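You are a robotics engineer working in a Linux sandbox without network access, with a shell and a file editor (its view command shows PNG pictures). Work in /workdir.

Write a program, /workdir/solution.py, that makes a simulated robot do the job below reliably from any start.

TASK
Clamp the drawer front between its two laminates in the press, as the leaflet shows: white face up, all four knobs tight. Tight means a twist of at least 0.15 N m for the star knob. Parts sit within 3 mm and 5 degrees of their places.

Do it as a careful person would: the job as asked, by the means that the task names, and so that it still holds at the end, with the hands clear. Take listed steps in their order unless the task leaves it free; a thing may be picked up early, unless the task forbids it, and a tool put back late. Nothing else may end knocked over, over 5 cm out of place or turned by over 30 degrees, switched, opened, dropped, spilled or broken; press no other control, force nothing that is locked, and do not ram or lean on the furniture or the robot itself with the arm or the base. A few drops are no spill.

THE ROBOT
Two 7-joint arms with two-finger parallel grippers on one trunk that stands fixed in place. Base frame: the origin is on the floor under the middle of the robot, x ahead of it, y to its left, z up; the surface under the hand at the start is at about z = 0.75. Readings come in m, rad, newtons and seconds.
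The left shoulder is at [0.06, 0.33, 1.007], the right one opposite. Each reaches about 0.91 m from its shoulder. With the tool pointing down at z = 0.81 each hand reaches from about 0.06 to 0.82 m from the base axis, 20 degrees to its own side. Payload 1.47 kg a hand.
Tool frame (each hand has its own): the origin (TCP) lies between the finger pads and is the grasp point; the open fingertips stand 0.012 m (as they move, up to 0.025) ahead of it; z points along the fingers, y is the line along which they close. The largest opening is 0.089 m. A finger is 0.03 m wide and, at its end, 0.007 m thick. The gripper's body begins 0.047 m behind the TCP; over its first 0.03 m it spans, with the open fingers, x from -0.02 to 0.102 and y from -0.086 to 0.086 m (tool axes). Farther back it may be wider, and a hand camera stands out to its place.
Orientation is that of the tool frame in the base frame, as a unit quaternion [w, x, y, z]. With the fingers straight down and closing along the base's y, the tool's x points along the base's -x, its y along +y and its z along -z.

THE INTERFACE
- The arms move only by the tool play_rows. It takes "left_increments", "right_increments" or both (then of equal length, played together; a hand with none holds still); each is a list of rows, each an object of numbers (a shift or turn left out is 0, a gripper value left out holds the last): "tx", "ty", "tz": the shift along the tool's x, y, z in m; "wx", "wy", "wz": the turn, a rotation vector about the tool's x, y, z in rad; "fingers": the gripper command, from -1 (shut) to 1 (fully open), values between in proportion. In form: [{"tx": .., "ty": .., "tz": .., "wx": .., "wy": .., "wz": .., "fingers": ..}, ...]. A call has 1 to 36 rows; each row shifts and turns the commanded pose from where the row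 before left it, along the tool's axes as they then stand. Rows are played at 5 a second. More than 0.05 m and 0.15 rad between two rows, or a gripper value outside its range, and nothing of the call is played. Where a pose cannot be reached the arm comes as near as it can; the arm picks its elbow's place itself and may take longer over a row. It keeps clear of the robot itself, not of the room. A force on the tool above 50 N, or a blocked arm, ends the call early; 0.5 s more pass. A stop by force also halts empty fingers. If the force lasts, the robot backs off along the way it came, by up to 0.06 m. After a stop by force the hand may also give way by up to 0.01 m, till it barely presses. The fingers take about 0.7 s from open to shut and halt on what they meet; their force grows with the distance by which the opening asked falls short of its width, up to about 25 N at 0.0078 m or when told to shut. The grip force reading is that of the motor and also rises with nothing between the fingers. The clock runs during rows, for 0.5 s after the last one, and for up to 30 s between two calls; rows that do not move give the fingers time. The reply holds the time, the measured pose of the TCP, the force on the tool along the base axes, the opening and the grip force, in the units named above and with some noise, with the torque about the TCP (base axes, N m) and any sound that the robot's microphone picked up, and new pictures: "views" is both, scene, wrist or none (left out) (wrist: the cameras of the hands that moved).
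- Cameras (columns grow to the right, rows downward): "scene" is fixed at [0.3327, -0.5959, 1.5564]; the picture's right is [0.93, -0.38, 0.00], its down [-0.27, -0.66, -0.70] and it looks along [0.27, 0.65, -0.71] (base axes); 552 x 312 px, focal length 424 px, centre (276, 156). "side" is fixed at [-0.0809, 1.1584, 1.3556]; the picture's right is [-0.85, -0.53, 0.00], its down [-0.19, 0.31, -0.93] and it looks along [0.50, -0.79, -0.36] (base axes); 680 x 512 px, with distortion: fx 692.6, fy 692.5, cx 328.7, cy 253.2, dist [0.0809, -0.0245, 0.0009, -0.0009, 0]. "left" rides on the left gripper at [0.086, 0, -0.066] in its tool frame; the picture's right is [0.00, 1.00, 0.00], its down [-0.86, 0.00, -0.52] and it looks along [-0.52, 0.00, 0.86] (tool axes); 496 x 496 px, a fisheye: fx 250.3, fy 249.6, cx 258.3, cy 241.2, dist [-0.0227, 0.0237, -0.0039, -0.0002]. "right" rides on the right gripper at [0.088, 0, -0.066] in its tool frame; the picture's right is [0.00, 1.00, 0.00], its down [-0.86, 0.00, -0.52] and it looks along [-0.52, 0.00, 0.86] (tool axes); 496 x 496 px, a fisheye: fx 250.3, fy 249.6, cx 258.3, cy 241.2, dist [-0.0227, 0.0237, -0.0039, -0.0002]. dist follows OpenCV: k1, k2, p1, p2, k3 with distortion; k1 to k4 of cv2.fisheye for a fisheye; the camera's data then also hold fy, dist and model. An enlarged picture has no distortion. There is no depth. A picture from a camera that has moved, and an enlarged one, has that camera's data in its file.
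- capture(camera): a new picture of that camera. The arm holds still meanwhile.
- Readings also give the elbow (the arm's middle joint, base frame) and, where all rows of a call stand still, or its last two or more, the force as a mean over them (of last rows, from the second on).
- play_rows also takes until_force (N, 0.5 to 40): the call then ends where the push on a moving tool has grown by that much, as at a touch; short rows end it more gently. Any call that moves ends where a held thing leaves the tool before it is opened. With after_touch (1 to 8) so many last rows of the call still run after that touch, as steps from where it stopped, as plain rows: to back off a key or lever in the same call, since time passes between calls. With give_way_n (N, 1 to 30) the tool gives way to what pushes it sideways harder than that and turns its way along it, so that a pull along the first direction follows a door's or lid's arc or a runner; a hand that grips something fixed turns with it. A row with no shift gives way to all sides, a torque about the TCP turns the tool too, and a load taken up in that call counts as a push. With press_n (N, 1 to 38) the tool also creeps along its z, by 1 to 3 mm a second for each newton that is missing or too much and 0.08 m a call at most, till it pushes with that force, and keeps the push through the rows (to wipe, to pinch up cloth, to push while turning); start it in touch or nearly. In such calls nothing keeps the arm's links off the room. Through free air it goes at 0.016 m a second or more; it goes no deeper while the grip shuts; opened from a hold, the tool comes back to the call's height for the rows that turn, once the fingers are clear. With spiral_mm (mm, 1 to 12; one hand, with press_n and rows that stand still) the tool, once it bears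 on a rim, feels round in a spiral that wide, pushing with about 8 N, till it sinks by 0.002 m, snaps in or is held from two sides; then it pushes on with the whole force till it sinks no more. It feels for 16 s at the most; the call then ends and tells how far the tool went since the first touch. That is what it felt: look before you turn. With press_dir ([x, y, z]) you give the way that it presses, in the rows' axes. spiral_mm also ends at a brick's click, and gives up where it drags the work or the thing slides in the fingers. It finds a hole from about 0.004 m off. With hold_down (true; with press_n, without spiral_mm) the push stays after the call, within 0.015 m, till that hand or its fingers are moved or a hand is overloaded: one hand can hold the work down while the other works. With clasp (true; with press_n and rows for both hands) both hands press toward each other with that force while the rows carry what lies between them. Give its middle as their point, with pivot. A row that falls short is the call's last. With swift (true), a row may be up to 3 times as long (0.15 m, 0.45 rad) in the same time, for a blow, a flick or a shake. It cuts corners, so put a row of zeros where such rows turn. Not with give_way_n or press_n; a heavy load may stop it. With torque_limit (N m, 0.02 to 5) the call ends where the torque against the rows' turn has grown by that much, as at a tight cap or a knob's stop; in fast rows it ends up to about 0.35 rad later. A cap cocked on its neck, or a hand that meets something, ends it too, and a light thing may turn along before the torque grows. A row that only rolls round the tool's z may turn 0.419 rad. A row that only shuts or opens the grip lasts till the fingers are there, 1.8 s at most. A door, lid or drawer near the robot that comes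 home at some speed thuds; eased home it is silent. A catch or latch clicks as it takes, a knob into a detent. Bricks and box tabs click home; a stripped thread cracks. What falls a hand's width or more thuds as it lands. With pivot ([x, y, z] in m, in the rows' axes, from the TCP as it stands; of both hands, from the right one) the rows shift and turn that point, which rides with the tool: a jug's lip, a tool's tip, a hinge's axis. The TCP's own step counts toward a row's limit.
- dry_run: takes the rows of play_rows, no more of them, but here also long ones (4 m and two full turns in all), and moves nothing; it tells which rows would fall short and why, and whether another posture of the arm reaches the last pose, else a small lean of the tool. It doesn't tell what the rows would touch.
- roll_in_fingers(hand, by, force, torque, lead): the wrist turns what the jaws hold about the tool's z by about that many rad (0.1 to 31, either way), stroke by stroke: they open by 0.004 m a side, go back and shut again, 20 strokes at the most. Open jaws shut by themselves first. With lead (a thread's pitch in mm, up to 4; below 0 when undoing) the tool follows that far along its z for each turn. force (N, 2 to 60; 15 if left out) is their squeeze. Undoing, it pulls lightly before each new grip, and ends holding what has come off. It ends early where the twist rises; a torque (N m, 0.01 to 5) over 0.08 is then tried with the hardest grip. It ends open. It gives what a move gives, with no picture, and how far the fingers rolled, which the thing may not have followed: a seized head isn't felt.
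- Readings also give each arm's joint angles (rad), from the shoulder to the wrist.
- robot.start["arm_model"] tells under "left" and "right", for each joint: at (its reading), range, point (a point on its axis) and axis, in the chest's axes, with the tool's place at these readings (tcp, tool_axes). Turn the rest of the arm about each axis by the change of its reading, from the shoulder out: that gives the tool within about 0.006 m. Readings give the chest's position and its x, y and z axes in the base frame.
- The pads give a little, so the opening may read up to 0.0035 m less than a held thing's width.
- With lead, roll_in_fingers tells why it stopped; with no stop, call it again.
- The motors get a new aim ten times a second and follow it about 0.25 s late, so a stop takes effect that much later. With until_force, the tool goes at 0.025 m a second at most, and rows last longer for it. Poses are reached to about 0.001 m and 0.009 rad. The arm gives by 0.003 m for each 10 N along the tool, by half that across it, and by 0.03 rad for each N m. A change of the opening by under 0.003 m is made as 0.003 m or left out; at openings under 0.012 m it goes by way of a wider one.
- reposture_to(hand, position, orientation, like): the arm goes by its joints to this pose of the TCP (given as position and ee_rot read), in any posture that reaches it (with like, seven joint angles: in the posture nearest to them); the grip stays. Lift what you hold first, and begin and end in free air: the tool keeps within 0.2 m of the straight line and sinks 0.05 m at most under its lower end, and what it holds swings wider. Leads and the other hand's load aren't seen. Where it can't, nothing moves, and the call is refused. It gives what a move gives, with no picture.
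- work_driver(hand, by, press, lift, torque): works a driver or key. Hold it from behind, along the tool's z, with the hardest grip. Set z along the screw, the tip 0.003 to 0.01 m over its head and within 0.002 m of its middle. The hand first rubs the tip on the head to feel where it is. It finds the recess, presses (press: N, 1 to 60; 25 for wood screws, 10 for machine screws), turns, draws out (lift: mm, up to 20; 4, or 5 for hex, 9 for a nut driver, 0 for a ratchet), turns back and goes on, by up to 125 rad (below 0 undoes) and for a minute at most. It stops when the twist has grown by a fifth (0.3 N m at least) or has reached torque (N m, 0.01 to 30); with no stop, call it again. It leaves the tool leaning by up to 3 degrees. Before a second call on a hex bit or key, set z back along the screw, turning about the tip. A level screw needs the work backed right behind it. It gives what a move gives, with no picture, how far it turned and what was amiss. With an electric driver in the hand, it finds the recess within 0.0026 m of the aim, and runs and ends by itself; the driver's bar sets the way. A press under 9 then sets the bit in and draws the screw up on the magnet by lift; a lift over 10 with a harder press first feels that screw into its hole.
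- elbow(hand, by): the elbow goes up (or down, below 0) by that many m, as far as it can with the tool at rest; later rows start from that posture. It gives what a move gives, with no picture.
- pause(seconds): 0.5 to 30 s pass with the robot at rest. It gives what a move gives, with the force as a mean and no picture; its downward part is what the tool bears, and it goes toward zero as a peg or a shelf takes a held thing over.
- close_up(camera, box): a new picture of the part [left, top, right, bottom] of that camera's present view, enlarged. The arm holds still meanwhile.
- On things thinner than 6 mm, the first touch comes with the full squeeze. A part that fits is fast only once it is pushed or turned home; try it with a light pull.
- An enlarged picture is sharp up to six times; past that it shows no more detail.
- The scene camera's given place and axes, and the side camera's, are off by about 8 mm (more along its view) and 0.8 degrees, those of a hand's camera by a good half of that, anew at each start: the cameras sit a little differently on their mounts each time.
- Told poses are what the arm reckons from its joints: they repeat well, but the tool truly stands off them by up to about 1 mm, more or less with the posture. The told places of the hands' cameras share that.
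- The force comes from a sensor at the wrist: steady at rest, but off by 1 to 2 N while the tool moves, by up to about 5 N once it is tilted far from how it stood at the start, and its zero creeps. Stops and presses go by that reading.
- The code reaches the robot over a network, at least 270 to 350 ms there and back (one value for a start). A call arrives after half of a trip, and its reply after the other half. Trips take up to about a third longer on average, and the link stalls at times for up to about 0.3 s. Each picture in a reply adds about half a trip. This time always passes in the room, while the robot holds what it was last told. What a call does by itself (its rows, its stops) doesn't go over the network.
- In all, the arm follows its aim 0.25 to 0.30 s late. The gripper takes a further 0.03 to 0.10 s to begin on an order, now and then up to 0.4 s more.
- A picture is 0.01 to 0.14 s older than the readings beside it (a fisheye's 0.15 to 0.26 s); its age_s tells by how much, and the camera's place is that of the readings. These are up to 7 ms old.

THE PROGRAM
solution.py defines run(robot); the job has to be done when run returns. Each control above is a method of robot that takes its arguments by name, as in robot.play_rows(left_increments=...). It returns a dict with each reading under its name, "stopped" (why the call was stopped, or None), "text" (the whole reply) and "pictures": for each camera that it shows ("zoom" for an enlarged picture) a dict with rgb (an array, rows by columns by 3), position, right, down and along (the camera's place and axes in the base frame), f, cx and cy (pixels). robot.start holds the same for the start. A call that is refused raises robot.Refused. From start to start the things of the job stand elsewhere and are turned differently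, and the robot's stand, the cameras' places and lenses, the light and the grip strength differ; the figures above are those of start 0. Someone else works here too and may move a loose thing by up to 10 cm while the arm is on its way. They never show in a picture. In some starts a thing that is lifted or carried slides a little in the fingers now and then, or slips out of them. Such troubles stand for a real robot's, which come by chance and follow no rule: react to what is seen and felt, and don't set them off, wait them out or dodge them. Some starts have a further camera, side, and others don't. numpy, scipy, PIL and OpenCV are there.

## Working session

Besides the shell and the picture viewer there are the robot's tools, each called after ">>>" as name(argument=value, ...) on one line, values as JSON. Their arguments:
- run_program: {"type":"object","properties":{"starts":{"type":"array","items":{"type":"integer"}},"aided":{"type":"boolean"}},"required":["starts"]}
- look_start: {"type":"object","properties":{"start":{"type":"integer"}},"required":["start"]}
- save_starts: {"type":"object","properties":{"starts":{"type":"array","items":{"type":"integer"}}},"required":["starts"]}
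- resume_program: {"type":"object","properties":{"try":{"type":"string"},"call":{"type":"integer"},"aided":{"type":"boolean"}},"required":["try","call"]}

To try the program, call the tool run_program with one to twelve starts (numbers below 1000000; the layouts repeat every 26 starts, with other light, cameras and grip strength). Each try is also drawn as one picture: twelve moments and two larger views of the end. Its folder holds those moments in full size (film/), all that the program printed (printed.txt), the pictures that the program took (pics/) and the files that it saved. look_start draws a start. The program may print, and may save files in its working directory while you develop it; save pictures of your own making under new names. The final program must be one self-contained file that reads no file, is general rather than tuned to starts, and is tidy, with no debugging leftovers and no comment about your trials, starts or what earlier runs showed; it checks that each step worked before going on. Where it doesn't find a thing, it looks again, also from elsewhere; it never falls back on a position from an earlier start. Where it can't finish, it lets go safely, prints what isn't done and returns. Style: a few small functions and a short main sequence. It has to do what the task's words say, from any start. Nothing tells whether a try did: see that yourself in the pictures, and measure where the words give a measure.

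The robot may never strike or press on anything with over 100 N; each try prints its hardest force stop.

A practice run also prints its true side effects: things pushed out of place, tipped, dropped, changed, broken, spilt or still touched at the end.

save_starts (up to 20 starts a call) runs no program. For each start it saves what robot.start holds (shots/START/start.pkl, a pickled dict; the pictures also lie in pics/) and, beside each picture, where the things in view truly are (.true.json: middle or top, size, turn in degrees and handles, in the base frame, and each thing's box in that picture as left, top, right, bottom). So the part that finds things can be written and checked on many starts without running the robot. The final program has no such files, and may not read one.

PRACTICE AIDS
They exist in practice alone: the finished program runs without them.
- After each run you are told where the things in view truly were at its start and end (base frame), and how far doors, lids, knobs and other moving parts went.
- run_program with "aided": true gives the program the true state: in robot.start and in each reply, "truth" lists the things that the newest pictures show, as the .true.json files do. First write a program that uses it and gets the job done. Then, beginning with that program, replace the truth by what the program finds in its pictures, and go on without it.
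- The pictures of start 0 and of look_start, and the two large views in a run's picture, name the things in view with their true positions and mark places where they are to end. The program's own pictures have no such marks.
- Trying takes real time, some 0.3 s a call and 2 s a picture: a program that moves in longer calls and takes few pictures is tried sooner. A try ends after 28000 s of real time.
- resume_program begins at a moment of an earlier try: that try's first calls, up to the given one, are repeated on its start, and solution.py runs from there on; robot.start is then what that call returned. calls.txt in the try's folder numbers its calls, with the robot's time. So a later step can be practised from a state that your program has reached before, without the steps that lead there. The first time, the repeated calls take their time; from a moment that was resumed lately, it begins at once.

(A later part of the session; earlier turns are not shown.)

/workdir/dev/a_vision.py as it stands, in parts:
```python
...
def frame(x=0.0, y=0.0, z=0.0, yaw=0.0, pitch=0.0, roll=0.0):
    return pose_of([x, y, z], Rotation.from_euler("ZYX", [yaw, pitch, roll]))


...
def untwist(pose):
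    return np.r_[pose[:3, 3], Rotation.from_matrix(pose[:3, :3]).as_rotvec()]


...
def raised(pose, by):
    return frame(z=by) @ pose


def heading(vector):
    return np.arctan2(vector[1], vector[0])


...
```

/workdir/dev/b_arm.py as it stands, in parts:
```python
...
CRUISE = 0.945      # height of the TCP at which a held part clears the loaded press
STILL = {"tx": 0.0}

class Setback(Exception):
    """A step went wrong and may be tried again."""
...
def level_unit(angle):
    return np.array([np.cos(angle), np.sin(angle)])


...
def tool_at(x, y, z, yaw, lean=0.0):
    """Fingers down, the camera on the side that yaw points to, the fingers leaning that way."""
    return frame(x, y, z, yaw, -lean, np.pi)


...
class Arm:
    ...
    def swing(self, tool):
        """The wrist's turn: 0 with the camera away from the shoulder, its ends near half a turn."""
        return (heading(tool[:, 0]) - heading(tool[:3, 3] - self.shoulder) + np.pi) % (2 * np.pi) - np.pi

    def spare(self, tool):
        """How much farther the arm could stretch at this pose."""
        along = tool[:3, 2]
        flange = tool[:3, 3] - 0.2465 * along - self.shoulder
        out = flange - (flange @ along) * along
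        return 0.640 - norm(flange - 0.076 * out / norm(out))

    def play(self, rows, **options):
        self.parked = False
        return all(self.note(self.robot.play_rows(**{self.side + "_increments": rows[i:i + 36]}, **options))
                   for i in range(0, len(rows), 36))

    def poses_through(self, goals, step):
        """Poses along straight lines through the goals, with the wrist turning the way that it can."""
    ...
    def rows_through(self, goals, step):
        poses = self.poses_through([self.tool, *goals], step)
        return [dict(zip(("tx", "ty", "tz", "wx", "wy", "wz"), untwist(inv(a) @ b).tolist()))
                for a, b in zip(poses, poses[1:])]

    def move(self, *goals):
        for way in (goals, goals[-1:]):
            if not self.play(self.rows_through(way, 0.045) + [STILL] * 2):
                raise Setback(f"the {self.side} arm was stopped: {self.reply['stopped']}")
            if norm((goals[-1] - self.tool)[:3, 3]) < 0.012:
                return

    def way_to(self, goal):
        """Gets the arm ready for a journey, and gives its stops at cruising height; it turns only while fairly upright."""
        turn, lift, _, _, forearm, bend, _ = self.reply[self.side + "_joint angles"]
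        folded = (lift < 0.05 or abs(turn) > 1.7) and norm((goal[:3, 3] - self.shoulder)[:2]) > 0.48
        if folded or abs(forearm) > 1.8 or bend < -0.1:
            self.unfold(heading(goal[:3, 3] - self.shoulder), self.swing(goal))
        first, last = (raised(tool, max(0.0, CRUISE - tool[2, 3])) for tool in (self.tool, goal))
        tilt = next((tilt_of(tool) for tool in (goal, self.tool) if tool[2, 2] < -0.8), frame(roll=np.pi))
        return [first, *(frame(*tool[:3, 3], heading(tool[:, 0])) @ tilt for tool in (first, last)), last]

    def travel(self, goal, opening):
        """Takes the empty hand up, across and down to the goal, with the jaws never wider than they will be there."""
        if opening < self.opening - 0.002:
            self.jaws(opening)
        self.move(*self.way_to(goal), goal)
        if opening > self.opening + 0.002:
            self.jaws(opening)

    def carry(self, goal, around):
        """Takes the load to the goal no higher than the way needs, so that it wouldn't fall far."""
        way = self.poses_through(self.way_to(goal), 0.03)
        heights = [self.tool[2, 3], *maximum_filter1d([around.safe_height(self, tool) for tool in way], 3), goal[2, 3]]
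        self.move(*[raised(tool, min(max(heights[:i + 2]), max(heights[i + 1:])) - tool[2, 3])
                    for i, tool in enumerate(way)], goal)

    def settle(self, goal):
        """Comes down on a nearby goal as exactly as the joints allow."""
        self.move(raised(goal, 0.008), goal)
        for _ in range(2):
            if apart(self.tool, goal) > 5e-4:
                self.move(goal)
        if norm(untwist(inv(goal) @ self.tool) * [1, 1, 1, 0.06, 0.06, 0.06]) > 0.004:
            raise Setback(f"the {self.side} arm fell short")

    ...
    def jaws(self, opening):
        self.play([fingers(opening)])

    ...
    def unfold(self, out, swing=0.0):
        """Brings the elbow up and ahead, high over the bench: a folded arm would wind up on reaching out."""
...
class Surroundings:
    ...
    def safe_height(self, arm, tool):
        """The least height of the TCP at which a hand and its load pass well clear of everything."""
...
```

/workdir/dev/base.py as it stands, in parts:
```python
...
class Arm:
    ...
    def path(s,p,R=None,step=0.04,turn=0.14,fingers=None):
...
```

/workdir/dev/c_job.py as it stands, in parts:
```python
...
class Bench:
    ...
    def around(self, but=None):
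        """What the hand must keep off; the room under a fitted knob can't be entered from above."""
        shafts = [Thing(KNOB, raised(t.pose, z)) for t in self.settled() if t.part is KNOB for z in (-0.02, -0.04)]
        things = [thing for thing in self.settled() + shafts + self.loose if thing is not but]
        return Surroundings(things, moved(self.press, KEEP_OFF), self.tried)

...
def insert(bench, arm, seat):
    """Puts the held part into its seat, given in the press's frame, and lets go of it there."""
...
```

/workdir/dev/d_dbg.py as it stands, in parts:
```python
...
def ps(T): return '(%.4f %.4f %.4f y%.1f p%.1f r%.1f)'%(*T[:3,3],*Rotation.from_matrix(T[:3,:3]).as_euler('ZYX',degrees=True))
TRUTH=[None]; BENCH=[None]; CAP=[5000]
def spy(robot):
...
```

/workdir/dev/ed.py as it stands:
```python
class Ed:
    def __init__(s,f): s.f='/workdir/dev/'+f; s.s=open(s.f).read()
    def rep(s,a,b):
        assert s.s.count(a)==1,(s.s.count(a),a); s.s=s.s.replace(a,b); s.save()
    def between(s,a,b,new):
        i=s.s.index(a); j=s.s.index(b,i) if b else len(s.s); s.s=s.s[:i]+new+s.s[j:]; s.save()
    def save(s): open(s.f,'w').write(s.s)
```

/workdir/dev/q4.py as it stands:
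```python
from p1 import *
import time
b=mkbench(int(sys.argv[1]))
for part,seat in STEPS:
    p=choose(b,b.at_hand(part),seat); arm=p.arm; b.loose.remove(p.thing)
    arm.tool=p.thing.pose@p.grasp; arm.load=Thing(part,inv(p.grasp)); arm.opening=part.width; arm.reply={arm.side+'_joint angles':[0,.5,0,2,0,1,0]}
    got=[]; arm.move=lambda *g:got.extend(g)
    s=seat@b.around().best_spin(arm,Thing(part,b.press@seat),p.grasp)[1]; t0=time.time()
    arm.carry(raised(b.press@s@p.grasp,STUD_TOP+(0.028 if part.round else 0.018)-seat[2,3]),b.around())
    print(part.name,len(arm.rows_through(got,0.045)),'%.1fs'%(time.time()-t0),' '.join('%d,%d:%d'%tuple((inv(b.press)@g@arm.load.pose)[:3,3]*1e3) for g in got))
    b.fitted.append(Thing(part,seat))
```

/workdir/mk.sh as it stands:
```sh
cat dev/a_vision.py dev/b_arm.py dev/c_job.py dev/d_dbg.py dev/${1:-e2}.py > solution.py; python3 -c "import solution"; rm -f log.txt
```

```bash
cd /workdir && cat > /tmp/e.py <<'EOF'
import sys; sys.path.insert(0,'dev')
from ed import Ed
e=Ed('b_arm.py')
e.between('    def move(self, *goals):','    def settle(self','''    def move(self, *goals):
        """Goes through the goals, and keeps to that way where the arm falls short of a pose on it."""
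        way = self.poses_through([self.tool, *goals], STRIDE)[1:]
        while way:
            if not self.play(self.rows_through(way[:32], STRIDE)[:34] + [STILL] * 2):
                raise Setback(f"the {self.side} arm was stopped: {self.reply['stopped']}")
            gaps = [self.gap_to(pose, 0.15) - 0.0005 * i for i, pose in enumerate(way[:32])]
            if min(gaps) > 0.05:
                raise Setback(f"the {self.side} arm can't follow its way")
            del way[:np.argmin(gaps) + 1]

    def way_to(self, goal, step):
        """Gets the arm ready for a journey, and gives its poses at cruising height; it turns only while fairly upright."""
        turn, lift, _, _, forearm, bend, _ = self.reply[self.side + "_joint angles"]
        folded = (lift < 0.05 or abs(turn) > 1.7) and norm((goal[:3, 3] - self.shoulder)[:2]) > 0.48
        if folded or abs(forearm) > 1.8 or bend < -0.1:
            self.unfold(heading(goal[:3, 3] - self.shoulder), self.swing(goal))
        first, last = (raised(tool, max(0.0, CRUISE - tool[2, 3])) for tool in (self.tool, goal))
        eased = [tool if tool[2, 2] < -0.8 else tool_at(*tool[:3, 3], heading(tool[:, 0])) for tool in (first, last)]
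        return [self.within_reach(tool) for tool in self.poses_through([first, *eased, last], step)]

    def travel(self, goal, opening):
        """Takes the empty hand up, across and down to the goal, with the jaws never wider than they will be there."""
        if opening < self.opening - 0.002:
            self.jaws(opening)
        self.move(*self.way_to(goal, STRIDE), goal)
        if opening > self.opening + 0.002:
            self.jaws(opening)

    def carry(self, goal, around):
        """Takes the load to the goal no higher than the way needs, so that it wouldn't fall far."""
        way = self.way_to(goal, 0.03)
        heights = [self.tool[2, 3], *maximum_filter1d([around.safe_height(self, tool) for tool in way], 3), goal[2, 3]]
        self.move(*[raised(tool, min(max(heights[:i + 2]), max(heights[i + 1:])) - tool[2, 3])
                    for i, tool in enumerate(way)], goal)

''')
e.rep('''        if norm(untwist(inv(goal) @ self.tool) * [1, 1, 1, 0.06, 0.06, 0.06]) > 0.004:''','''        if self.gap_to(goal, 0.06) > 0.004:''')
e.rep('''    def play(self, rows, **options):''','''    def within_reach(self, tool):
        """A pose, drawn toward the shoulder as far as the arm needs."""
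        while self.spare(tool) < 0:
            tool = frame(*0.003 * level_unit(heading(self.shoulder - tool[:3, 3]))) @ tool
        return tool

    def gap_to(self, pose, lever):
        """How far the tool is from a pose; a turn counts as the shift that it gives at that lever."""
        return norm(untwist(inv(pose) @ self.tool) * [1, 1, 1, lever, lever, lever])

    def play(self, rows, **options):''')
e.rep('''STILL = {"tx": 0.0}''','''STRIDE = 0.045      # length of a row through free air
STILL = {"tx": 0.0}''')
EOF
python3 /tmp/e.py && sh mk.sh e0 && OMP_NUM_THREADS=1 python3 dev/q4.py 3 | cut -c1-250; cat dev/p1.py
```

```text
brown laminate 15 0.2s 10,160:75 9,146:87 8,133:87 7,120:129 6,106:129 5,93:129 5,80:129 4,66:135 3,53:135 2,39:135 1,26:135 0,13:135 0,0:129 0,0:127
drawer front 15 0.3s 10,246:30 9,225:30 8,205:30 7,184:66 6,164:84 5,143:132 5,122:132 4,102:132 3,82:132 2,61:132 1,40:132 0,20:132 0,0:132 0,0:127
white laminate 16 0.3s 10,332:33 9,304:33 8,276:33 7,249:33 6,221:33 5,193:81 5,166:129 4,138:129 3,110:129 2,83:135 1,55:135 0,27:135 0,0:135 0,0:127
red block 15 0.3s 10,-160:72 9,-146:84 8,-133:120 7,-120:132 6,-106:132 5,-93:132 5,-80:132 4,-66:132 3,-53:132 2,-40:132 1,-26:132 0,-13:132 0,0:132 0,0:127
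bar 14 0.3s 9,-232:30 8,-204:30 7,-176:30 6,-148:78 5,-121:90 4,-93:132 3,-65:132 2,-38:132 1,-10:132 0,17:132 0,45:132 0,45:128
bar 14 0.3s 107,-296:30 97,-270:30 86,-245:30 75,-220:30 64,-195:30 54,-170:30 43,-145:78 32,-120:90 21,-95:126 10,-70:132 0,-45:132 0,-45:128
spacer 17 0.4s 160,-345:30 146,-319:30 132,-293:30 118,-267:30 104,-241:30 90,-215:30 76,-189:30 62,-163:54 48,-137:84 35,-111:114 21,-85:120 7,-59:120 -6,-33:120 -20,-7:126 -34,18:132 -48,45:132 -48,45:138
spacer 14 0.3s -108,-316:29 -102,-288:29 -96,-261:29 -90,-234:29 -84,-207:29 -78,-180:29 -72,-153:42 -66,-126:96 -60,-99:132 -54,-72:132 -48,-45:132 -48,-45:137
spacer 18 0.4s 79,-366:30 76,-336:30 74,-307:30 72,-277:30 70,-248:30 67,-219:30 65,-189:30 63,-160:36 61,-131:84 59,-101:126 56,-72:132 54,-43:132 52,-13:132 50,15:132 48,45:132 48,45:138
spacer 12 0.3s 0,-275:30 5,-246:30 11,-217:30 17,-188:30 23,-160:72 29,-131:90 35,-102:126 41,-73:132 47,-45:132 47,-45:138
knob 11 0.3s 129,-105:30 107,-86:114 85,-67:132 63,-48:132 40,-29:132 18,-11:132 -3,7:132 -25,26:132 -48,45:132 -48,45:138
knob 10 0.3s 129,-35:84 100,-36:132 70,-38:132 40,-39:132 11,-41:132 -18,-43:132 -48,-45:132 -48,-45:138
knob 12 0.6s 130,34:48 119,36:96 109,37:108 99,38:120 88,39:126 78,41:132 68,42:132 58,43:132 48,45:132 48,45:137
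knob 9 0.5s 130,105:78 116,80:138 102,55:144 88,30:144 75,5:144 61,-20:137 48,-45:137 48,-45:137
import sys,pickle; sys.path.insert(0,'dev'); sys.path.insert(0,'.')
src=''.join(open(f'dev/{n}.py').read() for n in('a_vision','b_arm','c_job'))
exec(src)
from truth import truth
np.set_printoptions(precision=4,suppress=True,linewidth=200)
def ps(T): return '(%.4f %.4f %.4f y%.1f p%.1f r%.1f)'%(*T[:3,3],*Rotation.from_matrix(T[:3,:3]).as_euler('ZYX',degrees=True))
NAMES={'brown backing laminate':BROWN,'plywood drawer front':FRONT,'white face laminate':WHITE,'red pressing block':BLOCK,'clamping bar':BAR,'steel spacer':SPACER,'star knob':KNOB}
def mkbench(s):
    class R: pass
    r=R(); r.start=pickle.load(open(f'shots/{s}/start.pkl','rb'))
    b=Bench(r)
    for t in truth(s):
        if t['name'] in NAMES:
            p=NAMES[t['name']]; yaw=np.radians(t['yaw'])
            if p is SPACER and 60<t['tilt']<120: b.loose.append(Thing(p,frame(*t['centre'],yaw+np.pi/2,1.56)@frame(z=-0.005))); continue
            z=t['centre'][2]-p.height/2; z=min([TABLE,BOARD,RISERS],key=lambda l:abs(l-z))
            b.loose.append(Thing(p,frame(*t['centre'][:2],z,yaw)))
        if t['name']=='laminate press': b.press=frame(*t['centre'][:2],BOARD)
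    if b.press is None: b.press=frame(0.595,b.at_hand(BROWN)[0].pose[1,3]-0.16,BOARD)
    return b
```

View /workdir/runs/032_start1/film.png

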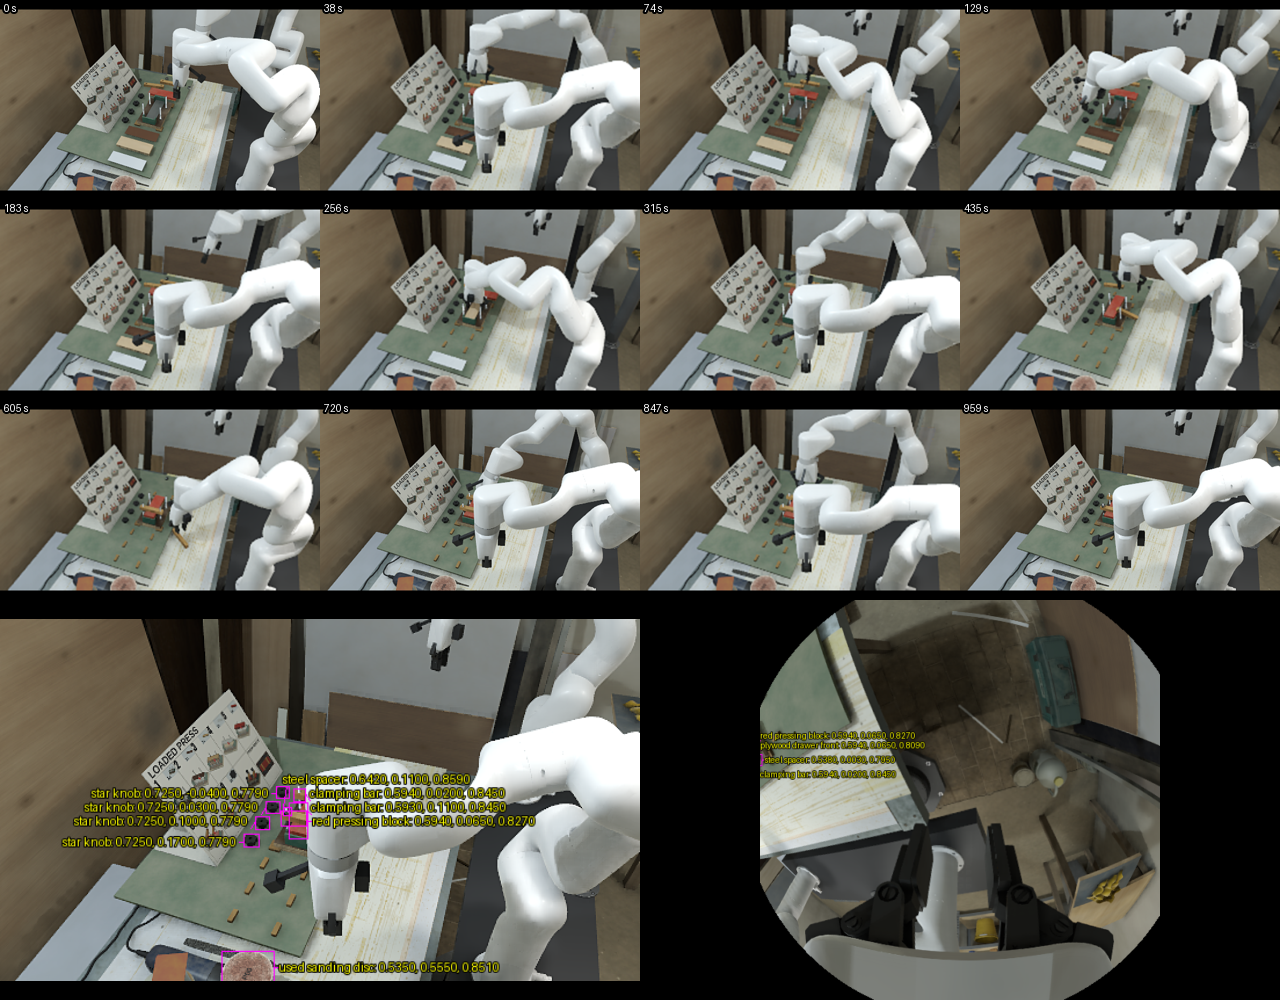

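```bash
cd /workdir && sed -i 's/CAP=\[5000\]/CAP=[3600]/' dev/d_dbg.py && sh mk.sh e0 && df -h /workdir | tail -1
```

```text
/dev/vda        252G  7.8G   74G  10% /
```

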